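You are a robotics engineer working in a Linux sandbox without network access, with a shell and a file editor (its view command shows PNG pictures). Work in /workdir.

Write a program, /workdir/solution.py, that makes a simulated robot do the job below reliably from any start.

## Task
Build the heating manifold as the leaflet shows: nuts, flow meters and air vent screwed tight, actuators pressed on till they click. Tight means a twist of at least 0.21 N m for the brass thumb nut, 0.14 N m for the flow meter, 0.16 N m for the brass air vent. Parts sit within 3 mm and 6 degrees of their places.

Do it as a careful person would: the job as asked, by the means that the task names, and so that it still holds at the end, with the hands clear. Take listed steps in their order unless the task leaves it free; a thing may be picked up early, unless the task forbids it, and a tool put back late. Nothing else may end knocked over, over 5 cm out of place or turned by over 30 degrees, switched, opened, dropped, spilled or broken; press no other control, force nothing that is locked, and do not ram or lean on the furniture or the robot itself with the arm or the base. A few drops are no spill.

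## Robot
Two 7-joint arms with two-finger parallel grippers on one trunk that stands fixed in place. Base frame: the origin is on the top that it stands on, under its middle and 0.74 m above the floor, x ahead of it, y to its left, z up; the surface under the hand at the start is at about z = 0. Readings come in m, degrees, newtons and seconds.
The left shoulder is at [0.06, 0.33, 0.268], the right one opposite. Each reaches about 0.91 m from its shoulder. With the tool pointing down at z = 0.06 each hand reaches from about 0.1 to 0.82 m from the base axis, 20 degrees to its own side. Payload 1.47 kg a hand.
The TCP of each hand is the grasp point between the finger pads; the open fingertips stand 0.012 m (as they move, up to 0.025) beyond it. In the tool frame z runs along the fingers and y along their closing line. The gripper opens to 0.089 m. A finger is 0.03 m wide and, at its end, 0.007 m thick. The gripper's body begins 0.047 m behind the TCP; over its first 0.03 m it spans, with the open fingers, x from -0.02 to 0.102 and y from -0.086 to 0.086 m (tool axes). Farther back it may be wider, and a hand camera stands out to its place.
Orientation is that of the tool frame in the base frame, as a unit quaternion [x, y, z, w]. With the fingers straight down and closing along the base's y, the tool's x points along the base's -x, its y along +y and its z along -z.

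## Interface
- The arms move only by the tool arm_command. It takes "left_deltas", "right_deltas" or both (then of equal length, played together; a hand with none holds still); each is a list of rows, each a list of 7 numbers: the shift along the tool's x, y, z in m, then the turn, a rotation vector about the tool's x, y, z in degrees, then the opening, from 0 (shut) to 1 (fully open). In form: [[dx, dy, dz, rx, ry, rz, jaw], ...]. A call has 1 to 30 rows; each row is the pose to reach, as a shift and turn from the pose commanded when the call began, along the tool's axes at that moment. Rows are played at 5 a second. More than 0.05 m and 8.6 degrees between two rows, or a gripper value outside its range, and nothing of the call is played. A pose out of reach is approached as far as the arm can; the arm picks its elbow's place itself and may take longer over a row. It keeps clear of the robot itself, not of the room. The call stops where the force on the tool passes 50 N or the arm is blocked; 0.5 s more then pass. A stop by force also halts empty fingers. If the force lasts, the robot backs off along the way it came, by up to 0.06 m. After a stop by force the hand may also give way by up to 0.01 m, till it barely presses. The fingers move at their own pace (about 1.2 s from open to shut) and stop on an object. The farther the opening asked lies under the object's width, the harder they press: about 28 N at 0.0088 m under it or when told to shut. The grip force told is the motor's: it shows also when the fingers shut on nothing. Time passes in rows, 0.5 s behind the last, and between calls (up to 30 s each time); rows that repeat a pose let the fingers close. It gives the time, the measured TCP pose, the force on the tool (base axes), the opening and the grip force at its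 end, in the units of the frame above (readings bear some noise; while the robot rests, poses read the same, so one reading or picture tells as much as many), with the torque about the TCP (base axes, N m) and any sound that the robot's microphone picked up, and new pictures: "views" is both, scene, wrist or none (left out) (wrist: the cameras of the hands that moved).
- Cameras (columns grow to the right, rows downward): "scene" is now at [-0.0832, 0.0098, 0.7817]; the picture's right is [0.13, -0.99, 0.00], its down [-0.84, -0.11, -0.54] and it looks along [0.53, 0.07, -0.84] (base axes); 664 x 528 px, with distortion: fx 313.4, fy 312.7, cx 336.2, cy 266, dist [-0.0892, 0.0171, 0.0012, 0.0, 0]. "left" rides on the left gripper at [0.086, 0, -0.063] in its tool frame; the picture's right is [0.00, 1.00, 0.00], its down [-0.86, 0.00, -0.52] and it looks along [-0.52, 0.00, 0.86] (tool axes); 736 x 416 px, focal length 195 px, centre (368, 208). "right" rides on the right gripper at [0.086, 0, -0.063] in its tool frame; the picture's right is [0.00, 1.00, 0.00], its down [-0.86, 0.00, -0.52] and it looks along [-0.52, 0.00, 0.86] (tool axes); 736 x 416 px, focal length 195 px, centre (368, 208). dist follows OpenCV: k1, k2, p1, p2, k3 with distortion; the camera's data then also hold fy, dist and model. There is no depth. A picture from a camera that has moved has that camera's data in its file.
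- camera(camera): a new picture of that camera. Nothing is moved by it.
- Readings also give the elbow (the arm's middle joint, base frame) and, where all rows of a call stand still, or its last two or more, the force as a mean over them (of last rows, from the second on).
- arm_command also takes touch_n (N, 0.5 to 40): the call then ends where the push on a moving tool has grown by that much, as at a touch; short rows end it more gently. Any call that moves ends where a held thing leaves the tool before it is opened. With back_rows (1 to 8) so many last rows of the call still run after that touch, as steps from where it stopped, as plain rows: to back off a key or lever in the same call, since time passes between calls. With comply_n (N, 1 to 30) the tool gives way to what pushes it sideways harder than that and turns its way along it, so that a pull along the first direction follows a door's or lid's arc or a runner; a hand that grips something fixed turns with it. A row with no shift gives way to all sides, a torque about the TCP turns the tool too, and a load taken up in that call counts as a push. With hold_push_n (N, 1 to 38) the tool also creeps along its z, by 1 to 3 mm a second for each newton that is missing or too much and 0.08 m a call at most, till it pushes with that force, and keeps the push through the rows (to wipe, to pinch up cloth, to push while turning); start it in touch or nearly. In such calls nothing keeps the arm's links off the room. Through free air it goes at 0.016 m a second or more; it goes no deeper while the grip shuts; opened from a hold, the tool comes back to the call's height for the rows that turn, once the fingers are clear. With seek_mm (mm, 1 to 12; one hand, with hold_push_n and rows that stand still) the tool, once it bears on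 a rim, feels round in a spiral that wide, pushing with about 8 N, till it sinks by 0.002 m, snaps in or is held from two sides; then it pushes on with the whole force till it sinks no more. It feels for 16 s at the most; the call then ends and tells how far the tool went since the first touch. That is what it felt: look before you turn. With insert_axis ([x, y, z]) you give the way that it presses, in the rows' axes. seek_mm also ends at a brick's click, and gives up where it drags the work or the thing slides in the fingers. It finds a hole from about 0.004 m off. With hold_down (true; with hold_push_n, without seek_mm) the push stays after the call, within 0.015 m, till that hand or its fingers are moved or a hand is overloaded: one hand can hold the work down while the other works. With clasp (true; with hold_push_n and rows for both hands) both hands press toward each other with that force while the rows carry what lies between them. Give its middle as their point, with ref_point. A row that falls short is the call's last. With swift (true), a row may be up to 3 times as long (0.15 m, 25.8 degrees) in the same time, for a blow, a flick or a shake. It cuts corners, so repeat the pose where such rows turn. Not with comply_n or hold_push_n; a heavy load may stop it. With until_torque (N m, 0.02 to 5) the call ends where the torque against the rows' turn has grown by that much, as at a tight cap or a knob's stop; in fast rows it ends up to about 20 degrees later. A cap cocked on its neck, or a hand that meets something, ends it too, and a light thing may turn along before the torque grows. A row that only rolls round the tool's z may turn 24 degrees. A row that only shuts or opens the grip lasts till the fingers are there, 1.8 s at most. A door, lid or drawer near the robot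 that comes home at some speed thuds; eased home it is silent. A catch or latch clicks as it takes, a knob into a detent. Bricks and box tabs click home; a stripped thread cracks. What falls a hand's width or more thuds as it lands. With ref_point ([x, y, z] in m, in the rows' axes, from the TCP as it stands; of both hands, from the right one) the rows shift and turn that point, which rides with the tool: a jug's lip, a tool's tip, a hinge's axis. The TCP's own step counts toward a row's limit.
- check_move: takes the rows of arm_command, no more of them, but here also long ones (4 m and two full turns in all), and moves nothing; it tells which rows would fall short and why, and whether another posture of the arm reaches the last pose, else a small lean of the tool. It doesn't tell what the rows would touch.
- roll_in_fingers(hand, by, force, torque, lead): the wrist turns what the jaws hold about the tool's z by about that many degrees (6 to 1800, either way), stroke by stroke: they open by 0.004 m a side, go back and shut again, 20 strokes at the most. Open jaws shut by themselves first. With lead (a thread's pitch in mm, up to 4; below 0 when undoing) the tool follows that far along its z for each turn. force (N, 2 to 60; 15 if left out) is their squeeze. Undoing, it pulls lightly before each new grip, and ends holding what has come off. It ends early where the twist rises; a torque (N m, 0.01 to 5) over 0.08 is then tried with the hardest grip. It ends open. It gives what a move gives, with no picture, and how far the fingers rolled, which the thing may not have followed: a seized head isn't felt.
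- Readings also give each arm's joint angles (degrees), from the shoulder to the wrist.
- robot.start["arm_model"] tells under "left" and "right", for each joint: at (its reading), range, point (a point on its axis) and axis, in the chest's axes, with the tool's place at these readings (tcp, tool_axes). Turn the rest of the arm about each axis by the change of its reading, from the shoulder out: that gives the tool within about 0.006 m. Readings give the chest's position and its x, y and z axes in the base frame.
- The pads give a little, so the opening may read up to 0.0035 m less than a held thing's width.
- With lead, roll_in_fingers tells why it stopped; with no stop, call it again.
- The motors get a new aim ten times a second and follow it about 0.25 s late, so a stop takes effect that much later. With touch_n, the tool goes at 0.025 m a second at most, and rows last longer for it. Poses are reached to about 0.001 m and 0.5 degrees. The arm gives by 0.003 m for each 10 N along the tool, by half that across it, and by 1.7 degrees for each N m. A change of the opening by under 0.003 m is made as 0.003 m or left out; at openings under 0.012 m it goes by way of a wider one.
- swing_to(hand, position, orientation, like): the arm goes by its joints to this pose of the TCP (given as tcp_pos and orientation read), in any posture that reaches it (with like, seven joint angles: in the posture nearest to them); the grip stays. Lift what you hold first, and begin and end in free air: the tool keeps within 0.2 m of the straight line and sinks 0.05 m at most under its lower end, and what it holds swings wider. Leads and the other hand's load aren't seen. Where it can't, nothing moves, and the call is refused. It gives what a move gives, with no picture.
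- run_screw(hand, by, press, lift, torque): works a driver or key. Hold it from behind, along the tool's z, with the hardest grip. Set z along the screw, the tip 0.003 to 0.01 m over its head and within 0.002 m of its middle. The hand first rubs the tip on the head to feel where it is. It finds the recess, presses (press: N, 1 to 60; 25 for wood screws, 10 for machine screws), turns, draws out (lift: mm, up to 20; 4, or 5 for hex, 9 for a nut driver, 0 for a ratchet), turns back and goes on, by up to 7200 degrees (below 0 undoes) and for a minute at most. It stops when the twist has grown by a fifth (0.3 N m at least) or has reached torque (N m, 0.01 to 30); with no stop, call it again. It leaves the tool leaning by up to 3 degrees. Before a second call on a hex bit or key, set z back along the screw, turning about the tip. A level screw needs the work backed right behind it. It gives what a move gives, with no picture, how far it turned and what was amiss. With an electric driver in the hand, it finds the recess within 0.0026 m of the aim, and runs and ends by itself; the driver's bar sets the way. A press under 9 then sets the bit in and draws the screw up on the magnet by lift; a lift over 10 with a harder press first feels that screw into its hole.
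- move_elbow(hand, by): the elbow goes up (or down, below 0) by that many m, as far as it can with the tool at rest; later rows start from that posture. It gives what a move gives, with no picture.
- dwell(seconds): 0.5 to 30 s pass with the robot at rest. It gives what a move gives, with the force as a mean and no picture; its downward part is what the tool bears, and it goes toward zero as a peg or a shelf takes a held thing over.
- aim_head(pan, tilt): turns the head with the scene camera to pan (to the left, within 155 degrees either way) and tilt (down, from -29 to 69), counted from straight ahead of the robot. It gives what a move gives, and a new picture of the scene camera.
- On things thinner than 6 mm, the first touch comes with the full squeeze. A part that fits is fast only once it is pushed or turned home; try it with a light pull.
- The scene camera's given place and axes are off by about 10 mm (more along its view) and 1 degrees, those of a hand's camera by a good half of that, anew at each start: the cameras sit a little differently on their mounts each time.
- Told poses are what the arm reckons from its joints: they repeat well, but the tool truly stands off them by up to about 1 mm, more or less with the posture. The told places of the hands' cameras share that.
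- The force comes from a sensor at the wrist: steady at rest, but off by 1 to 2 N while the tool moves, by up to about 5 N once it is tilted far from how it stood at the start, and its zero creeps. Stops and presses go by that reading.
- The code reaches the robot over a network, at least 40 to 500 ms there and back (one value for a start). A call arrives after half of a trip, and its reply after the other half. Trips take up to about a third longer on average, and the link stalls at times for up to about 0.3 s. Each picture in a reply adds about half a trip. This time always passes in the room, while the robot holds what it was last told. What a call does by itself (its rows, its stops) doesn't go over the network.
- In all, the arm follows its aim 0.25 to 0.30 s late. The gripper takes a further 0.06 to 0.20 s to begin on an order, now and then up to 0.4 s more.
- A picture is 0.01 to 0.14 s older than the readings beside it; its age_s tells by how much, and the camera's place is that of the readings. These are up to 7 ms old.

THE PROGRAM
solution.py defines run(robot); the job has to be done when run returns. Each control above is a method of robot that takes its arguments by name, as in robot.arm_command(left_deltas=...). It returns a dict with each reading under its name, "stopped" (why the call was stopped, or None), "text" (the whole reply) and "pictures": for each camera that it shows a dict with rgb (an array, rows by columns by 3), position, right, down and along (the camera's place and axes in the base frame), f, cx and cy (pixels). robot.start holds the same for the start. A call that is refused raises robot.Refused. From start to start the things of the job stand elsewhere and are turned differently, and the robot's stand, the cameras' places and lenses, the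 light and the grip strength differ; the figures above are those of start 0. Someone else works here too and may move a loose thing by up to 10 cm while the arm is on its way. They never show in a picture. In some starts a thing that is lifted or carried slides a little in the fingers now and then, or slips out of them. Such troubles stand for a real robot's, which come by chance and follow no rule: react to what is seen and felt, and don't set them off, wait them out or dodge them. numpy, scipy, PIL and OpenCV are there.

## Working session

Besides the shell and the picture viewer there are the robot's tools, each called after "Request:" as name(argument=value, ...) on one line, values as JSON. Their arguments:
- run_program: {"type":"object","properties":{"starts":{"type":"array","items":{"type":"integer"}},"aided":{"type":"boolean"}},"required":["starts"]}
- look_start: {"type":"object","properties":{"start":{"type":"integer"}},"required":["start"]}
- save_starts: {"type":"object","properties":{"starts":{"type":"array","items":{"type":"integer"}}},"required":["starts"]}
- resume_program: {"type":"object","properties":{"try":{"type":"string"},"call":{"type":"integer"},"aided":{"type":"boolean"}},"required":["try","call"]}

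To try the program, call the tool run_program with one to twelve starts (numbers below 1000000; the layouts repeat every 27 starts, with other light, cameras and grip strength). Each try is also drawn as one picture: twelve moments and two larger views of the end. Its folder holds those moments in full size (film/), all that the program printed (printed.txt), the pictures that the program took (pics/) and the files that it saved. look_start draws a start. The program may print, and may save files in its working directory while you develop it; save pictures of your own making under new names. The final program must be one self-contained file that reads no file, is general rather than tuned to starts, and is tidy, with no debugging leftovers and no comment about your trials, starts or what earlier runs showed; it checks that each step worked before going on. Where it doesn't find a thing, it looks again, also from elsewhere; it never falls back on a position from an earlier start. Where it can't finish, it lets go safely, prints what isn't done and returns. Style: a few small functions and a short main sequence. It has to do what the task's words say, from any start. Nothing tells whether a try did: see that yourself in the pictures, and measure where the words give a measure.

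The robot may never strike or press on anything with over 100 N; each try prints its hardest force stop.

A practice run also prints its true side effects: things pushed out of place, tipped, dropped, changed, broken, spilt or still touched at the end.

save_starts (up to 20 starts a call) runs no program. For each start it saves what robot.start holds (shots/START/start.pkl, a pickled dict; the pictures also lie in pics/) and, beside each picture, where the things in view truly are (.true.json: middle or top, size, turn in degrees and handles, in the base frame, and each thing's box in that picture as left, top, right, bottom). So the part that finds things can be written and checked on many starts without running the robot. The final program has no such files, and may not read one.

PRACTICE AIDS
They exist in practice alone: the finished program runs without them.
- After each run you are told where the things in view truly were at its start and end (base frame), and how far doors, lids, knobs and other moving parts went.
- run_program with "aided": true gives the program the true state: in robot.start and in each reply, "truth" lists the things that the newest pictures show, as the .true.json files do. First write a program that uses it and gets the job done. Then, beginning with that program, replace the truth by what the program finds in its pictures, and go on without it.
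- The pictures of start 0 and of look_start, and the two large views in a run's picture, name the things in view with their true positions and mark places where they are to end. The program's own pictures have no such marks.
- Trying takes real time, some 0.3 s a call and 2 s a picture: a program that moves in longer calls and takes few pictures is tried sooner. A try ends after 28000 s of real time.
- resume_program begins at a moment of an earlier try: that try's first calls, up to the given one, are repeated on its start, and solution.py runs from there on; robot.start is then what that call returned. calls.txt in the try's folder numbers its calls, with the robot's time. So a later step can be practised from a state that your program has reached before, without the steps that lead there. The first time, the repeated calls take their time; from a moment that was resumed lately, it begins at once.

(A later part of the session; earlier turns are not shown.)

Request:
run_program(starts=[414,415,416,417,418,419,420,421,422,558,424,425], aided=false)

```text
start 414: the program ran to its end; ended at 2251 s after 800 calls; force stops 0; side effects: none; picture: runs/039_start414/film.png
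truly, at the start (base frame, m): red flow bar middle [0.42, 0.417, 0.051], turned -179.0 degrees; blue return bar middle [0.408, 0.345, 0.051], turned 0.0 degrees; clamp strap middle [0.213, 0.189, 0.012], turned -43.0 degrees; clamp strap middle [0.205, -0.123, 0.012], turned -95.0 degrees; red lock collar middle [0.305, -0.118, 0.016], turned 158.0 degrees; red lock collar middle [0.514, -0.185, 0.016], turned 157.0 degrees; red lock collar middle [0.203, -0.229, 0.014], turned -168.0 degrees; red thermometer middle [0.301, -0.334, 0.016], turned -43.0 degrees; blue thermometer middle [0.49, -0.317, 0.025], turned 91.0 degrees; brass thumb nut middle [0.42, 0.492, 0.016], turned 150.0 degrees; brass thumb nut middle [0.464, -0.153, 0.016], turned 87.0 degrees; flow meter middle [0.461, -0.206, 0.02], turned 47.0 degrees; flow meter middle [0.217, -0.039, 0.018], turned 67.0 degrees; flow meter middle [0.348, -0.266, 0.02], turned -155.0 degrees; brass air vent middle [0.121, 0.058, 0.016], turned 5.0 degrees; white actuator middle [0.412, -0.202, 0.03], turned -54.0 degrees
truly, at the end (base frame, m): red flow bar middle [0.454, 0.1, 0.06], turned -90.0 degrees; blue return bar middle [0.364, 0.099, 0.06], turned -90.0 degrees; clamp strap middle [0.409, 0.012, 0.079], turned -90.0 degrees; clamp strap middle [0.409, 0.189, 0.079], turned -90.0 degrees; red lock collar middle [0.454, 0.15, 0.102], turned -169.0 degrees; red lock collar middle [0.454, 0.1, 0.102], turned 174.0 degrees; red lock collar middle [0.454, 0.05, 0.102], turned 114.0 degrees; red thermometer middle [0.455, -0.028, 0.094], turned -53.0 degrees; blue thermometer middle [0.365, -0.029, 0.094], turned 88.0 degrees; brass thumb nut middle [0.408, 0.188, 0.094], turned 124.0 degrees; brass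 thumb nut middle [0.408, 0.012, 0.094], turned 54.0 degrees; flow meter middle [0.454, 0.1, 0.112], turned -78.0 degrees; flow meter middle [0.454, 0.15, 0.112], turned -106.0 degrees; flow meter middle [0.454, 0.05, 0.112], turned -103.0 degrees; brass air vent middle [0.454, 0.228, 0.109], turned 10.0 degrees; white actuator middle [0.364, 0.099, 0.107], turned -28.0 degrees
The manifold is built.

start 415: the program ran to its end; ended at 2271 s after 860 calls; force stops 0; side effects: none; picture: runs/039_start415/film.png
truly, at the start (base frame, m): red flow bar middle [0.434, 0.428, 0.048], turned 22.0 degrees; blue return bar middle [0.408, 0.295, 0.051], turned 0.0 degrees; clamp strap middle [0.21, 0.157, 0.013], turned -17.0 degrees; clamp strap middle [0.243, -0.036, 0.014], turned -52.0 degrees; red lock collar middle [0.201, 0.054, 0.013], turned 79.0 degrees; red lock collar middle [0.216, -0.275, 0.016], turned -176.0 degrees; red lock collar middle [0.327, -0.133, 0.016], turned -74.0 degrees; red thermometer middle [0.53, -0.298, 0.025], turned 20.0 degrees; blue thermometer middle [0.34, -0.298, 0.025], turned 12.0 degrees; brass thumb nut middle [0.198, 0.298, 0.009], turned 132.0 degrees; brass thumb nut middle [0.226, -0.129, 0.016], turned -173.0 degrees; flow meter middle [0.329, -0.379, 0.017], turned -113.0 degrees; flow meter middle [0.389, -0.377, 0.017], turned -84.0 degrees; flow meter middle [0.481, -0.281, 0.02], turned -60.0 degrees; brass air vent middle [0.277, 0.085, 0.024], turned -92.0 degrees; white actuator middle [0.268, -0.206, 0.03], turned -162.0 degrees
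truly, at the end (base frame, m): red flow bar middle [0.453, 0.051, 0.06], turned -90.0 degrees; blue return bar middle [0.363, 0.049, 0.06], turned -90.0 degrees; clamp strap middle [0.409, -0.037, 0.079], turned -90.0 degrees; clamp strap middle [0.408, 0.139, 0.079], turned -90.0 degrees; red lock collar middle [0.452, 0.0, 0.102], turned 84.0 degrees; red lock collar middle [0.453, 0.05, 0.102], turned -133.0 degrees; red lock collar middle [0.453, 0.1, 0.102], turned -70.0 degrees; red thermometer middle [0.453, -0.077, 0.094], turned 22.0 degrees; blue thermometer middle [0.363, -0.078, 0.094], turned 12.0 degrees; brass thumb nut middle [0.408, -0.038, 0.094], turned 92.0 degrees; brass thumb nut middle [0.408, 0.138, 0.094], turned 156.0 degrees; flow meter middle [0.453, 0.101, 0.112], turned -67.0 degrees; flow meter middle [0.453, 0.051, 0.112], turned -97.0 degrees; flow meter middle [0.452, 0.001, 0.112], turned -81.0 degrees; brass air vent middle [0.453, 0.179, 0.109], turned 105.0 degrees; white actuator middle [0.363, 0.099, 0.107], turned -81.0 degrees
Trying again, as the strap slipped.
Trying again, as the meter slipped.
The manifold is built.

start 416: the program ran to its end; ended at 2101 s after 801 calls; force stops 0; side effects: none; picture: runs/039_start416/film.png
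truly, at the start (base frame, m): red flow bar middle [0.384, 0.354, 0.05], turned 22.0 degrees; blue return bar middle [0.358, 0.245, 0.051], turned 0.0 degrees; clamp strap middle [0.146, 0.186, 0.012], turned -20.0 degrees; clamp strap middle [0.205, -0.103, 0.017], turned -43.0 degrees; red lock collar middle [0.424, -0.212, 0.016], turned -70.0 degrees; red lock collar middle [0.348, -0.209, 0.016], turned -1.0 degrees; red lock collar middle [0.357, -0.349, 0.016], turned 93.0 degrees; blue thermometer middle [0.39, -0.444, 0.016], turned 88.0 degrees; brass thumb nut middle [0.433, 0.195, 0.016], turned 175.0 degrees; brass thumb nut middle [0.174, -0.201, 0.016], turned 99.0 degrees; flow meter middle [0.167, 0.052, 0.02], turned 138.0 degrees; flow meter middle [0.248, -0.346, 0.02], turned -173.0 degrees; flow meter middle [0.345, -0.441, 0.016], turned -102.0 degrees; brass air vent middle [0.372, -0.267, 0.025], turned 51.0 degrees; white actuator middle [0.496, -0.365, 0.03], turned 73.0 degrees; white actuator middle [0.509, -0.233, 0.03], turned 119.0 degrees
truly, at the end (base frame, m): red flow bar middle [0.402, 0.0, 0.06], turned -90.0 degrees; blue return bar middle [0.313, 0.0, 0.06], turned -90.0 degrees; clamp strap middle [0.359, -0.087, 0.079], turned -90.0 degrees; clamp strap middle [0.359, 0.089, 0.079], turned -90.0 degrees; red lock collar middle [0.402, 0.0, 0.102], turned -74.0 degrees; red lock collar middle [0.403, -0.049, 0.102], turned -2.0 degrees; red lock collar middle [0.402, 0.051, 0.102], turned 63.0 degrees; red thermometer middle [0.402, -0.127, 0.094], turned 81.0 degrees; blue thermometer middle [0.313, -0.127, 0.094], turned 84.0 degrees; brass thumb nut middle [0.358, 0.088, 0.094], turned 144.0 degrees; brass thumb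 nut middle [0.358, -0.088, 0.094], turned 67.0 degrees; flow meter middle [0.402, 0.0, 0.112], turned -106.0 degrees; flow meter middle [0.402, -0.05, 0.112], turned -55.0 degrees; flow meter middle [0.402, 0.05, 0.112], turned -77.0 degrees; brass air vent middle [0.402, 0.128, 0.109], turned -64.0 degrees; white actuator middle [0.312, 0.05, 0.107], turned -112.0 degrees
Trying again, as the fingers did not close on the strap.
The manifold is built.

start 417: the program ran to its end; ended at 2459 s after 902 calls; force stops 0; side effects: none; picture: runs/039_start417/film.png
truly, at the start (base frame, m): red flow bar middle [0.432, 0.404, 0.048], turned -138.0 degrees; blue return bar middle [0.408, 0.245, 0.051], turned 0.0 degrees; clamp strap middle [0.234, 0.098, 0.014], turned -36.0 degrees; clamp strap middle [0.237, -0.068, 0.014], turned 141.0 degrees; red lock collar middle [0.396, -0.362, 0.016], turned 118.0 degrees; red lock collar middle [0.332, -0.434, 0.014], turned -12.0 degrees; red lock collar middle [0.2, -0.358, 0.012], turned -155.0 degrees; red thermometer middle [0.261, -0.251, 0.025], turned 103.0 degrees; blue thermometer middle [0.254, -0.437, 0.016], turned 19.0 degrees; brass thumb nut middle [0.216, 0.208, 0.016], turned -135.0 degrees; brass thumb nut middle [0.548, -0.335, 0.016], turned -158.0 degrees; flow meter middle [0.194, -0.295, 0.016], turned -154.0 degrees; flow meter middle [0.407, -0.417, 0.018], turned 161.0 degrees; flow meter middle [0.493, -0.399, 0.02], turned -82.0 degrees; brass air vent middle [0.091, -0.196, 0.016], turned -172.0 degrees; white actuator middle [0.287, -0.341, 0.03], turned 58.0 degrees
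truly, at the end (base frame, m): red flow bar middle [0.454, -0.002, 0.06], turned -90.0 degrees; blue return bar middle [0.364, -0.001, 0.06], turned -90.0 degrees; clamp strap middle [0.408, 0.086, 0.079], turned -90.0 degrees; clamp strap middle [0.409, -0.089, 0.079], turned 90.0 degrees; red lock collar middle [0.455, 0.048, 0.102], turned 80.0 degrees; red lock collar middle [0.454, -0.002, 0.102], turned 26.0 degrees; red lock collar middle [0.454, -0.052, 0.102], turned -151.0 degrees; red thermometer middle [0.454, -0.129, 0.094], turned 106.0 degrees; blue thermometer middle [0.365, -0.129, 0.094], turned 20.0 degrees; brass thumb nut middle [0.408, -0.088, 0.094], turned -165.0 degrees; brass thumb nut middle [0.408, 0.088, 0.094], turned 174.0 degrees; flow meter middle [0.454, -0.002, 0.112], turned 107.0 degrees; flow meter middle [0.454, 0.048, 0.112], turned -107.0 degrees; flow meter middle [0.454, -0.052, 0.112], turned -80.0 degrees; brass air vent middle [0.454, 0.126, 0.109], turned -163.0 degrees; white actuator middle [0.364, -0.051, 0.107], turned -108.0 degrees
Trying again, as the fingers did not close on the strap.
Trying again, as the fingers did not close on the strap.
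The manifold is built.

start 418: the program ran to its end; ended at 2485 s after 816 calls; force stops 0; side effects: none; picture: runs/039_start418/film.png
truly, at the start (base frame, m): red flow bar middle [0.406, 0.372, 0.047], turned -12.0 degrees; blue return bar middle [0.408, 0.195, 0.051], turned 0.0 degrees; clamp strap middle [0.228, 0.043, 0.013], turned -106.0 degrees; clamp strap middle [0.23, -0.051, 0.013], turned -85.0 degrees; red lock collar middle [0.21, -0.171, 0.016], turned -43.0 degrees; red lock collar middle [0.241, -0.414, 0.016], turned 171.0 degrees; red lock collar middle [0.309, -0.464, 0.016], turned 128.0 degrees; red thermometer middle [0.44, -0.386, 0.025], turned 39.0 degrees; blue thermometer middle [0.322, -0.304, 0.025], turned -9.0 degrees; brass thumb nut middle [0.258, 0.15, 0.016], turned -90.0 degrees; brass thumb nut middle [0.226, -0.465, 0.016], turned -124.0 degrees; flow meter middle [0.46, -0.565, 0.011], turned -126.0 degrees; flow meter middle [0.198, -0.284, 0.015], turned -133.0 degrees; flow meter middle [0.317, -0.244, 0.02], turned -150.0 degrees; brass air vent middle [0.412, -0.262, 0.024], turned -2.0 degrees; white actuator middle [0.543, -0.432, 0.03], turned 143.0 degrees
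truly, at the end (base frame, m): red flow bar middle [0.454, -0.05, 0.06], turned -90.0 degrees; blue return bar middle [0.364, -0.05, 0.06], turned -90.0 degrees; clamp strap middle [0.41, -0.139, 0.079], turned -90.0 degrees; clamp strap middle [0.408, 0.039, 0.079], turned -90.0 degrees; red lock collar middle [0.454, -0.001, 0.102], turned -74.0 degrees; red lock collar middle [0.454, -0.051, 0.102], turned 120.0 degrees; red lock collar middle [0.454, -0.101, 0.102], turned 130.0 degrees; red thermometer middle [0.455, -0.179, 0.094], turned 48.0 degrees; blue thermometer middle [0.365, -0.178, 0.094], turned -10.0 degrees; brass thumb nut middle [0.408, 0.038, 0.094], turned -118.0 degrees; brass thumb nut middle [0.408, -0.138, 0.094], turned -156.0 degrees; flow meter middle [0.454, 0.0, 0.112], turned 94.0 degrees; flow meter middle [0.454, -0.1, 0.112], turned -54.0 degrees; flow meter middle [0.454, -0.05, 0.112], turned 132.0 degrees; brass air vent middle [0.454, 0.078, 0.109], turned -77.0 degrees; white actuator middle [0.364, 0.0, 0.107], turned -121.0 degrees
Trying again, as no meter was found that can be taken.
Trying again, as the fingers did not close on the collar.
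The manifold is built.

start 419: the program ran to its end; ended at 2411 s after 840 calls; force stops 0; side effects: none; picture: runs/039_start419/film.png
truly, at the start (base frame, m): red flow bar middle [0.358, 0.335, 0.051], turned 0.0 degrees; blue return bar middle [0.321, 0.414, 0.047], turned -6.0 degrees; clamp strap middle [0.378, 0.226, 0.017], turned -150.0 degrees; clamp strap middle [0.163, 0.146, 0.012], turned -80.0 degrees; red lock collar middle [0.284, -0.279, 0.016], turned 52.0 degrees; red lock collar middle [0.287, -0.348, 0.016], turned -91.0 degrees; red lock collar middle [0.219, -0.108, 0.016], turned -15.0 degrees; red thermometer middle [0.162, -0.352, 0.025], turned 93.0 degrees; blue thermometer middle [0.356, -0.266, 0.025], turned 160.0 degrees; brass thumb nut middle [0.206, 0.243, 0.016], turned 139.0 degrees; brass thumb nut middle [0.442, -0.191, 0.016], turned 88.0 degrees; flow meter middle [0.29, -0.215, 0.02], turned 165.0 degrees; flow meter middle [0.367, -0.212, 0.02], turned -91.0 degrees; flow meter middle [0.226, -0.246, 0.02], turned -145.0 degrees; brass air vent middle [0.484, -0.287, 0.025], turned -94.0 degrees; white actuator middle [0.375, -0.349, 0.03], turned 112.0 degrees
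truly, at the end (base frame, m): red flow bar middle [0.404, -0.001, 0.06], turned -90.0 degrees; blue return bar middle [0.313, -0.001, 0.06], turned -90.0 degrees; clamp strap middle [0.36, 0.088, 0.079], turned 90.0 degrees; clamp strap middle [0.358, -0.089, 0.079], turned -90.0 degrees; red lock collar middle [0.404, -0.001, 0.102], turned 80.0 degrees; red lock collar middle [0.404, -0.05, 0.102], turned -55.0 degrees; red lock collar middle [0.404, 0.05, 0.102], turned -23.0 degrees; red thermometer middle [0.404, -0.128, 0.094], turned 96.0 degrees; blue thermometer middle [0.313, -0.129, 0.094], turned 155.0 degrees; brass thumb nut middle [0.358, -0.088, 0.094], turned 106.0 degrees; brass thumb nut middle [0.358, 0.088, 0.094], turned 51.0 degrees; flow meter middle [0.404, -0.051, 0.112], turned 76.0 degrees; flow meter middle [0.404, -0.001, 0.112], turned -68.0 degrees; flow meter middle [0.404, 0.049, 0.112], turned 100.0 degrees; brass air vent middle [0.404, 0.127, 0.109], turned 170.0 degrees; white actuator middle [0.313, -0.001, 0.107], turned -76.0 degrees
Trying again, as the fingers did not close on the meter.
Trying again, as the meter slipped.
The manifold is built.

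start 420: the program ran to its end; ended at 2527 s after 912 calls; force stops 0; side effects: none; picture: runs/039_start420/film.png
truly, at the start (base frame, m): red flow bar middle [0.342, 0.398, 0.05], turned -21.0 degrees; blue return bar middle [0.408, 0.295, 0.051], turned 0.0 degrees; clamp strap middle [0.241, 0.149, 0.017], turned -165.0 degrees; clamp strap middle [0.257, -0.133, 0.017], turned -14.0 degrees; red lock collar middle [0.374, -0.141, 0.016], turned -34.0 degrees; red lock collar middle [0.328, -0.253, 0.016], turned -90.0 degrees; red lock collar middle [0.457, -0.275, 0.016], turned 73.0 degrees; red thermometer middle [0.573, -0.334, 0.025], turned 57.0 degrees; blue thermometer middle [0.464, -0.439, 0.016], turned 161.0 degrees; brass thumb nut middle [0.217, 0.293, 0.016], turned 53.0 degrees; brass thumb nut middle [0.332, -0.308, 0.016], turned 4.0 degrees; flow meter middle [0.403, -0.301, 0.02], turned 4.0 degrees; flow meter middle [0.158, -0.258, 0.011], turned -44.0 degrees; flow meter middle [0.259, -0.257, 0.02], turned -164.0 degrees; brass air vent middle [0.19, -0.143, 0.02], turned -177.0 degrees; white actuator middle [0.372, -0.394, 0.026], turned -114.0 degrees
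truly, at the end (base frame, m): red flow bar middle [0.454, 0.049, 0.06], turned -90.0 degrees; blue return bar middle [0.364, 0.05, 0.06], turned -90.0 degrees; clamp strap middle [0.41, -0.039, 0.079], turned -90.0 degrees; clamp strap middle [0.41, 0.139, 0.079], turned -90.0 degrees; red lock collar middle [0.453, 0.0, 0.102], turned 1.0 degrees; red lock collar middle [0.455, 0.1, 0.102], turned -131.0 degrees; red lock collar middle [0.454, 0.049, 0.102], turned 69.0 degrees; red thermometer middle [0.455, -0.078, 0.094], turned 58.0 degrees; blue thermometer middle [0.365, -0.078, 0.094], turned -75.0 degrees; brass thumb nut middle [0.408, -0.038, 0.094], turned 16.0 degrees; brass thumb nut middle [0.408, 0.138, 0.094], turned -42.0 degrees; flow meter middle [0.454, 0.099, 0.112], turned -73.0 degrees; flow meter middle [0.454, -0.001, 0.112], turned -4.0 degrees; flow meter middle [0.454, 0.049, 0.112], turned -93.0 degrees; brass air vent middle [0.454, 0.177, 0.109], turned -69.0 degrees; white actuator middle [0.364, 0.1, 0.107], turned -105.0 degrees
Trying again, as the fingers did not close on the collar.
The manifold is built.

start 421: the program ran to its end; ended at 2310 s after 789 calls; force stops 0; side effects: none; picture: runs/039_start421/film.png
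truly, at the start (base frame, m): red flow bar middle [0.318, 0.486, 0.048], turned -39.0 degrees; blue return bar middle [0.358, 0.345, 0.051], turned 0.0 degrees; clamp strap middle [0.173, 0.196, 0.017], turned -162.0 degrees; clamp strap middle [0.234, 0.068, 0.017], turned -1.0 degrees; red lock collar middle [0.174, 0.025, 0.016], turned 35.0 degrees; red lock collar middle [0.3, -0.337, 0.013], turned -11.0 degrees; red lock collar middle [0.364, -0.266, 0.016], turned -75.0 degrees; red thermometer middle [0.395, -0.344, 0.012], turned -173.0 degrees; blue thermometer middle [0.366, -0.205, 0.025], turned 172.0 degrees; brass thumb nut middle [0.272, 0.291, 0.016], turned -22.0 degrees; brass thumb nut middle [0.23, -0.259, 0.016], turned 131.0 degrees; flow meter middle [0.477, -0.28, 0.02], turned 171.0 degrees; flow meter middle [0.149, -0.117, 0.015], turned -115.0 degrees; flow meter middle [0.21, -0.201, 0.02], turned -162.0 degrees; brass air vent middle [0.454, -0.347, 0.02], turned -89.0 degrees; white actuator middle [0.268, -0.096, 0.03], turned -37.0 degrees
truly, at the end (base frame, m): red flow bar middle [0.402, 0.099, 0.06], turned -90.0 degrees; blue return bar middle [0.313, 0.099, 0.06], turned -90.0 degrees; clamp strap middle [0.359, 0.187, 0.079], turned -90.0 degrees; clamp strap middle [0.357, 0.011, 0.079], turned 90.0 degrees; red lock collar middle [0.402, 0.1, 0.102], turned 68.0 degrees; red lock collar middle [0.403, 0.049, 0.102], turned 24.0 degrees; red lock collar middle [0.403, 0.149, 0.102], turned -107.0 degrees; red thermometer middle [0.403, -0.028, 0.094], turned -155.0 degrees; blue thermometer middle [0.313, -0.028, 0.094], turned 170.0 degrees; brass thumb nut middle [0.358, 0.188, 0.094], turned -49.0 degrees; brass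 thumb nut middle [0.358, 0.012, 0.094], turned 96.0 degrees; flow meter middle [0.402, 0.049, 0.112], turned -108.0 degrees; flow meter middle [0.402, 0.149, 0.112], turned 47.0 degrees; flow meter middle [0.402, 0.099, 0.112], turned 78.0 degrees; brass air vent middle [0.402, 0.227, 0.109], turned -75.0 degrees; white actuator middle [0.313, 0.099, 0.107], turned -43.0 degrees
The manifold is built.

start 422: the program ran to its end; ended at 2189 s after 818 calls; force stops 0; side effects: none; picture: runs/039_start422/film.png
truly, at the start (base frame, m): red flow bar middle [0.434, 0.289, 0.048], turned -2.0 degrees; blue return bar middle [0.408, 0.245, 0.051], turned 0.0 degrees; clamp strap middle [0.2, 0.143, 0.012], turned 77.0 degrees; clamp strap middle [0.203, 0.081, 0.012], turned -99.0 degrees; red lock collar middle [0.229, -0.411, 0.016], turned -113.0 degrees; red lock collar middle [0.423, -0.436, 0.013], turned -105.0 degrees; red lock collar middle [0.222, -0.148, 0.016], turned 75.0 degrees; red thermometer middle [0.289, -0.443, 0.016], turned -53.0 degrees; blue thermometer middle [0.569, -0.279, 0.025], turned -109.0 degrees; brass thumb nut middle [0.281, 0.357, 0.016], turned -23.0 degrees; brass thumb nut middle [0.319, -0.187, 0.016], turned 13.0 degrees; flow meter middle [0.311, -0.377, 0.02], turned 179.0 degrees; flow meter middle [0.219, -0.336, 0.018], turned -85.0 degrees; flow meter middle [0.319, -0.317, 0.02], turned -157.0 degrees; brass air vent middle [0.253, -0.199, 0.025], turned 88.0 degrees; white actuator middle [0.233, 0.013, 0.03], turned 74.0 degrees
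truly, at the end (base frame, m): red flow bar middle [0.454, -0.001, 0.06], turned -90.0 degrees; blue return bar middle [0.364, -0.001, 0.06], turned -90.0 degrees; clamp strap middle [0.409, -0.089, 0.079], turned 90.0 degrees; clamp strap middle [0.409, 0.087, 0.079], turned -90.0 degrees; red lock collar middle [0.454, -0.002, 0.102], turned -134.0 degrees; red lock collar middle [0.454, -0.051, 0.102], turned -66.0 degrees; red lock collar middle [0.454, 0.049, 0.102], turned 80.0 degrees; red thermometer middle [0.454, -0.129, 0.094], turned -55.0 degrees; blue thermometer middle [0.364, -0.128, 0.094], turned -117.0 degrees; brass thumb nut middle [0.408, -0.088, 0.094], turned -56.0 degrees; brass thumb nut middle [0.408, 0.088, 0.094], turned -23.0 degrees; flow meter middle [0.454, -0.001, 0.112], turned -92.0 degrees; flow meter middle [0.454, -0.051, 0.112], turned -69.0 degrees; flow meter middle [0.454, 0.049, 0.112], turned -102.0 degrees; brass air vent middle [0.454, 0.127, 0.109], turned 77.0 degrees; white actuator middle [0.364, -0.001, 0.107], turned 102.0 degrees
The manifold is built.

start 558: the program ran to its end; ended at 2179 s after 831 calls; force stops 0; side effects: none; picture: runs/039_start558/film.png
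truly, at the start (base frame, m): red flow bar middle [0.385, 0.493, 0.048], turned -40.0 degrees; blue return bar middle [0.358, 0.345, 0.051], turned 0.0 degrees; clamp strap middle [0.168, 0.368, 0.017], turned 178.0 degrees; clamp strap middle [0.193, -0.019, 0.013], turned 86.0 degrees; red lock collar middle [0.426, -0.337, 0.013], turned -180.0 degrees; red lock collar middle [0.456, -0.256, 0.016], turned -17.0 degrees; red lock collar middle [0.257, -0.339, 0.012], turned 14.0 degrees; red thermometer middle [0.481, -0.342, 0.016], turned -54.0 degrees; blue thermometer middle [0.333, -0.339, 0.016], turned 68.0 degrees; brass thumb nut middle [0.172, 0.035, 0.016], turned -1.0 degrees; brass thumb nut middle [0.149, -0.124, 0.011], turned -162.0 degrees; flow meter middle [0.299, -0.236, 0.02], turned -23.0 degrees; flow meter middle [0.204, -0.307, 0.02], turned 164.0 degrees; flow meter middle [0.152, -0.221, 0.015], turned -65.0 degrees; brass air vent middle [0.379, -0.265, 0.025], turned -64.0 degrees; white actuator middle [0.363, -0.128, 0.03], turned 45.0 degrees
truly, at the end (base frame, m): red flow bar middle [0.403, 0.099, 0.06], turned -90.0 degrees; blue return bar middle [0.313, 0.1, 0.06], turned -90.0 degrees; clamp strap middle [0.359, 0.011, 0.079], turned 90.0 degrees; clamp strap middle [0.36, 0.189, 0.079], turned 90.0 degrees; red lock collar middle [0.404, 0.048, 0.102], turned -118.0 degrees; red lock collar middle [0.404, 0.149, 0.102], turned 2.0 degrees; red lock collar middle [0.404, 0.099, 0.102], turned 56.0 degrees; red thermometer middle [0.403, -0.03, 0.094], turned -56.0 degrees; blue thermometer middle [0.314, -0.028, 0.094], turned 71.0 degrees; brass thumb nut middle [0.358, 0.188, 0.094], turned -35.0 degrees; brass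 thumb nut middle [0.358, 0.012, 0.094], turned 116.0 degrees; flow meter middle [0.403, 0.149, 0.112], turned -83.0 degrees; flow meter middle [0.403, 0.099, 0.112], turned -116.0 degrees; flow meter middle [0.403, 0.049, 0.112], turned -80.0 degrees; brass air vent middle [0.403, 0.227, 0.109], turned -61.0 degrees; white actuator middle [0.313, 0.05, 0.107], turned -91.0 degrees
Trying again, as the collar slipped.
The manifold is built.

start 424: the program ran to its end; ended at 2332 s after 891 calls; force stops 0; side effects: none; picture: runs/039_start424/film.png
truly, at the start (base frame, m): red flow bar middle [0.32, 0.383, 0.047], turned 174.0 degrees; blue return bar middle [0.34, 0.248, 0.05], turned 1.0 degrees; clamp strap middle [0.242, 0.035, 0.013], turned -75.0 degrees; clamp strap middle [0.203, -0.215, 0.013], turned 8.0 degrees; red lock collar middle [0.37, -0.301, 0.016], turned 113.0 degrees; red lock collar middle [0.543, -0.346, 0.016], turned 34.0 degrees; red lock collar middle [0.454, -0.44, 0.012], turned -139.0 degrees; red thermometer middle [0.484, -0.304, 0.027], turned -7.0 degrees; blue thermometer middle [0.528, -0.44, 0.016], turned -127.0 degrees; brass thumb nut middle [0.406, 0.319, 0.016], turned 7.0 degrees; brass thumb nut middle [0.221, -0.111, 0.016], turned -72.0 degrees; flow meter middle [0.197, -0.356, 0.016], turned -168.0 degrees; flow meter middle [0.45, -0.206, 0.02], turned -141.0 degrees; flow meter middle [0.405, -0.436, 0.016], turned -62.0 degrees; brass air vent middle [0.293, -0.029, 0.025], turned 68.0 degrees; white actuator middle [0.275, -0.254, 0.03], turned 43.0 degrees
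truly, at the end (base frame, m): red flow bar middle [0.453, 0.0, 0.06], turned -90.0 degrees; blue return bar middle [0.364, 0.0, 0.06], turned -90.0 degrees; clamp strap middle [0.408, 0.089, 0.079], turned -91.0 degrees; clamp strap middle [0.409, -0.089, 0.079], turned -90.0 degrees; red lock collar middle [0.453, 0.0, 0.102], turned 105.0 degrees; red lock collar middle [0.452, 0.051, 0.102], turned 7.0 degrees; red lock collar middle [0.452, -0.049, 0.102], turned -81.0 degrees; red thermometer middle [0.453, -0.128, 0.094], turned 151.0 degrees; blue thermometer middle [0.364, -0.128, 0.094], turned -119.0 degrees; brass thumb nut middle [0.408, -0.088, 0.094], turned -24.0 degrees; brass thumb nut middle [0.408, 0.088, 0.094], turned -97.0 degrees; flow meter middle [0.453, 0.0, 0.112], turned -114.0 degrees; flow meter middle [0.453, 0.05, 0.112], turned -92.0 degrees; flow meter middle [0.452, -0.05, 0.112], turned -31.0 degrees; brass air vent middle [0.453, 0.128, 0.109], turned -107.0 degrees; white actuator middle [0.364, 0.0, 0.107], turned -95.0 degrees
Trying again, as no meter was found that can be taken.
The manifold is built.

start 425: the program ran to its end; ended at 2179 s after 772 calls; force stops 0; side effects: none; picture: runs/039_start425/film.png
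truly, at the start (base frame, m): red flow bar middle [0.39, 0.506, 0.048], turned 21.0 degrees; blue return bar middle [0.364, 0.381, 0.051], turned 172.0 degrees; clamp strap middle [0.153, 0.193, 0.013], turned -166.0 degrees; clamp strap middle [0.193, 0.022, 0.014], turned -62.0 degrees; red lock collar middle [0.45, -0.307, 0.016], turned -53.0 degrees; red lock collar middle [0.291, -0.243, 0.016], turned -99.0 degrees; red lock collar middle [0.383, -0.335, 0.013], turned -110.0 degrees; red thermometer middle [0.522, -0.259, 0.025], turned -39.0 degrees; blue thermometer middle [0.274, -0.342, 0.016], turned -60.0 degrees; brass thumb nut middle [0.4, 0.29, 0.016], turned -2.0 degrees; brass thumb nut middle [0.228, -0.169, 0.016], turned 57.0 degrees; flow meter middle [0.178, -0.218, 0.02], turned -64.0 degrees; flow meter middle [0.5, -0.155, 0.02], turned 171.0 degrees; flow meter middle [0.147, -0.164, 0.016], turned -158.0 degrees; brass air vent middle [0.428, -0.12, 0.037], turned -90.0 degrees; white actuator middle [0.363, -0.213, 0.03], turned -102.0 degrees
truly, at the end (base frame, m): red flow bar middle [0.403, 0.1, 0.06], turned -90.0 degrees; blue return bar middle [0.314, 0.099, 0.06], turned -90.0 degrees; clamp strap middle [0.359, 0.011, 0.079], turned -91.0 degrees; clamp strap middle [0.359, 0.188, 0.079], turned -90.0 degrees; red lock collar middle [0.404, 0.1, 0.102], turned -53.0 degrees; red lock collar middle [0.404, 0.15, 0.102], turned -97.0 degrees; red lock collar middle [0.403, 0.051, 0.102], turned -61.0 degrees; red thermometer middle [0.404, -0.028, 0.094], turned -46.0 degrees; blue thermometer middle [0.314, -0.028, 0.094], turned -61.0 degrees; brass thumb nut middle [0.358, 0.188, 0.094], turned -44.0 degrees; brass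 thumb nut middle [0.358, 0.012, 0.094], turned 30.0 degrees; flow meter middle [0.403, 0.05, 0.112], turned 104.0 degrees; flow meter middle [0.403, 0.15, 0.112], turned -104.0 degrees; flow meter middle [0.403, 0.1, 0.112], turned 103.0 degrees; brass air vent middle [0.403, 0.228, 0.109], turned -83.0 degrees; white actuator middle [0.314, 0.149, 0.107], turned -160.0 degrees
Trying again, as there is no room for the left hand.
The manifold is built.
```

```bash
cd /workdir && export OMP_NUM_THREADS=1 OPENBLAS_NUM_THREADS=1 && for r in runs/039_*; do cmp solution.py $r/solution.py && echo -n "same "; done; echo; cat runs/039_*/printed.txt | sort | uniq -c; grep -l slipped runs/039_*/printed.txt; cat tmp/endsheet.py; python3 tmp/endsheet.py 039; ls runs/039_start425/film
```

```text
same same same same same same same same same same same same 
     12 The manifold is built.
      2 Trying again, as no meter was found that can be taken.
      1 Trying again, as the collar slipped.
      2 Trying again, as the fingers did not close on the collar.
      1 Trying again, as the fingers did not close on the meter.
      3 Trying again, as the fingers did not close on the strap.
      2 Trying again, as the meter slipped.
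      1 Trying again, as the strap slipped.
      1 Trying again, as there is no room for the left hand.
runs/039_start415/printed.txt
runs/039_start419/printed.txt
runs/039_start558/printed.txt
"""endsheet.py RUNNO: the last side view of each try, turned to the assembly"""
import sys,glob,json,cv2,numpy as np
ims=[]
for d in sorted(glob.glob('/workdir/runs/%s_*'%sys.argv[1])):
    fs=sorted(glob.glob(d+'/pics/*.png'),key=lambda f:int(f.split('/')[-1].split('_')[0]))
    best=None
    for f in fs[-4:]:
        j=json.load(open(f[:-4]+'.json'));j=j.get('camera',j) if isinstance(j.get('camera'),dict) else j
        R=np.array([j['right'],j['down'],j['along']]);p=np.array(j['position'])
        if best is None or f==fs[-2]: best=f
    im=cv2.imread(best)[:330,68:668];cv2.putText(im,d[-3:],(5,22),0,0.8,(0,255,255),2);ims.append(im)
while len(ims)%3: ims.append(ims[0]*0)
cv2.imwrite('/workdir/tmp/a.png',np.vstack([np.hstack(ims[i:i+3]) for i in range(0,len(ims),3)]))
00_0s.png
01_48s.png
02_109s.png
03_190s.png
04_275s.png
05_382s.png
06_663s.png
07_1060s.png
08_1347s.png
09_1588s.png
10_1957s.png
11_2179s.png
```

```bash
cd /workdir && python3 - <<'E'
import cv2,glob,numpy as np
ims=[]
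for d in sorted(glob.glob('runs/039_*')):
    im=cv2.imread(d+'/film.png');ims.append((d,im))
print(ims[0][1].shape, cv2.imread(sorted(glob.glob(ims[0][0]+'/film/*'))[-1]).shape)
E
```

```text
(1000, 1280, 3) (400, 640, 3)
```

View /workdir/tmp/a.png

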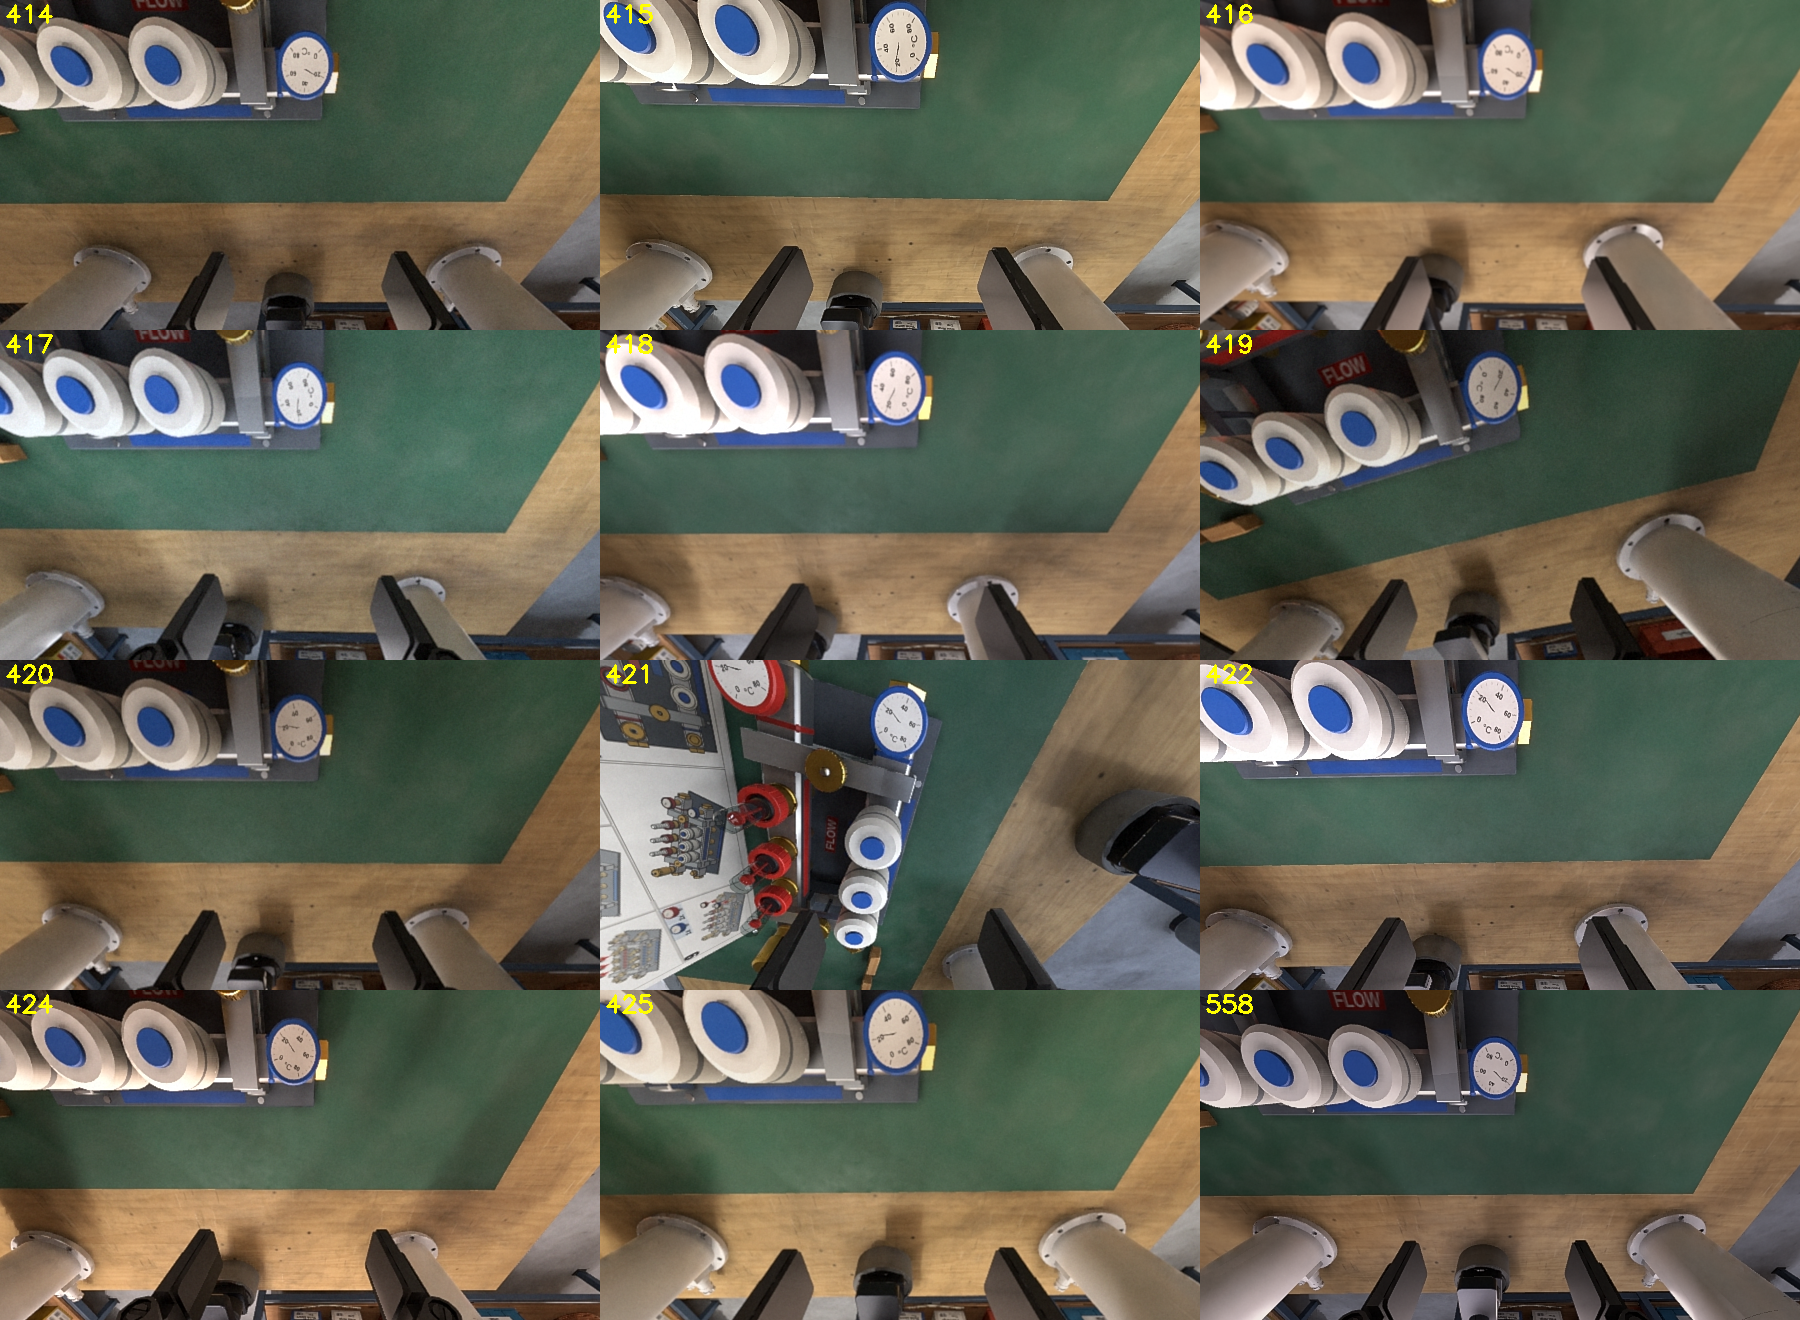

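View /workdir/runs/039_start425/film.png

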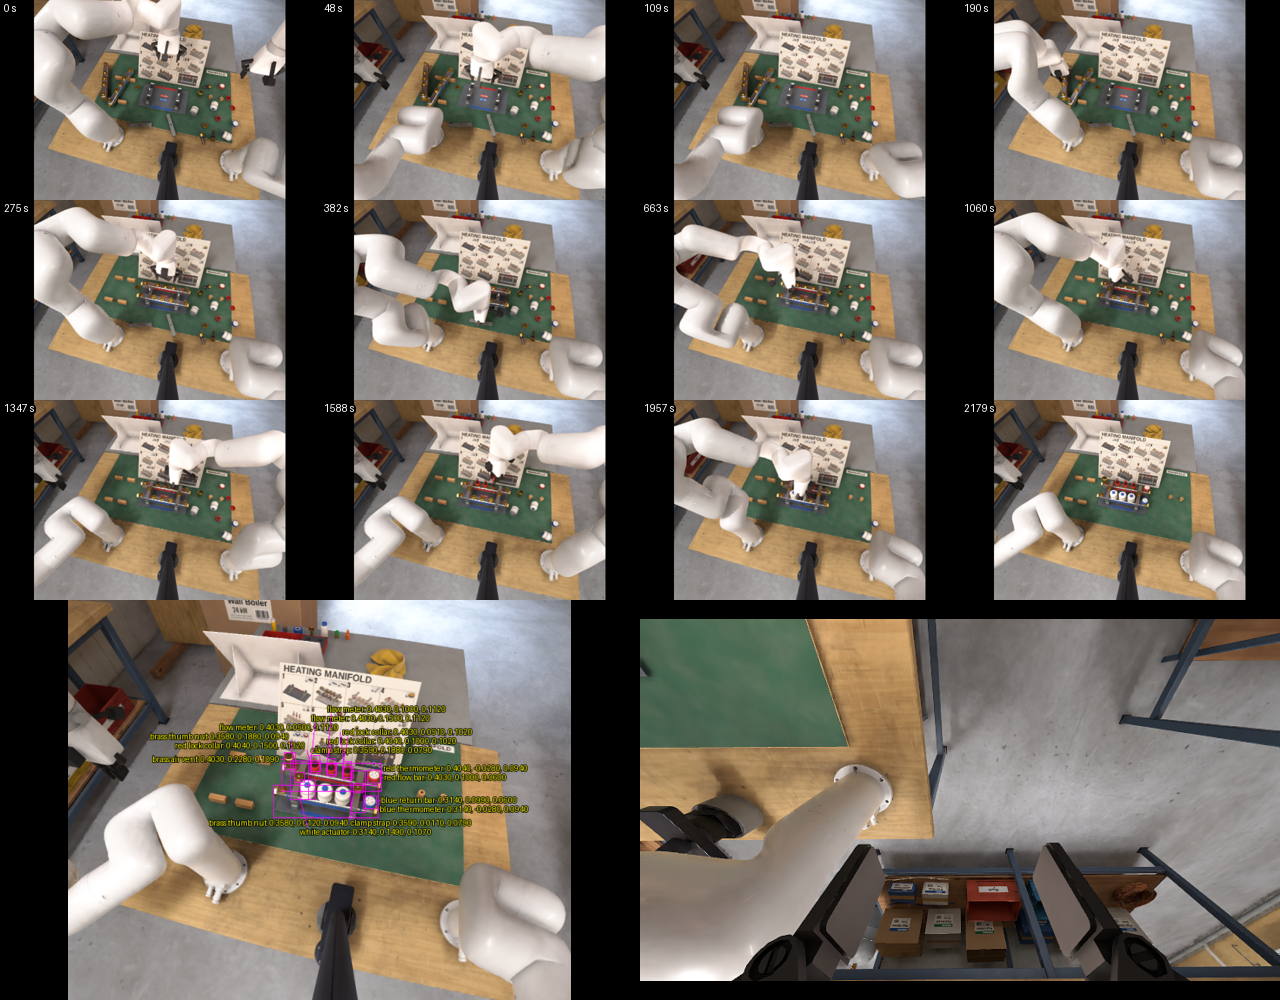

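```bash
cd /workdir && python3 - <<'E'
import cv2,glob,numpy as np
ims=[]
for d in sorted(glob.glob('runs/039_*')):
    im=cv2.imread(sorted(glob.glob(d+'/film/*'))[-1])[115:275,200:460]
    im=cv2.resize(im,None,fx=2.3,fy=2.3,interpolation=cv2.INTER_CUBIC);cv2.putText(im,d[-3:],(5,24),0,0.8,(0,255,255),2);ims.append(im)
cv2.imwrite('tmp/a.png',np.vstack([np.hstack(ims[i:i+3]) for i in range(0,12,3)]))
E
grep -n "#" solution.py | grep -v "^[0-9]*:# -----\|    # -----" | cut -c1-150; grep -n -i "trial\|start [0-9]\|run 0\|layout\|truth\|debug\|pickle\|/workdir" solution.py; cmp solution.py tmp/solution_039.py && echo identical
```

```text
342:# The ways in which a thing can rest, each with the headings that look different.
352:# Further ways in which a part may lie once it has gone astray. A strap on its back is not looked for: only
353:# touch tells it from an upright one.
375:# How a part goes on: the heights (mm) over its final place at which it meets the rim of its seat and at which it
376:# rests once it has slid on; for a thread, the pitch (mm) and the twist (N m) that counts as tight.
388:# Each look is a mixture over log(red / green), log(green / blue) and log(brightness / that of the mat):
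389:# share, three means, three spreads.
918:# Points of the hand and wrist, each with the distance that the robot keeps it from its post, its columns and its shoulders.
1197:# Where round parts can be held: the height on their axis, their width there, how far the fingertips should pass that
1198:# place and how far at least, the least and greatest slant of the tool (0 is from the part's top, 90 from its side), and
1199:# how far that place may lie off the middle of the pads. A part is mounted from the first of its holds.
1267:        if kind == "strap" and abs(slant) > 20:  # the corners of slanted fingers reach deep enough to carry it
794:            trials = beams[:, None] + steps
795:            scores = self.beam_scores(trials.reshape(-1, 5), 2.5 * share + 0.3).reshape(len(beams), -1)
796:            beams = trials[np.arange(len(beams)), scores.argmax(1)]
889:    trials, found = [], []
898:                    trials.append((merit(thing, views, known), thing, views))
899:    while trials:
900:        trials.sort(key=lambda trial: trial[0])
901:        before, thing, views = trials.pop()
909:            trials.append((now, thing, views))
identical
```

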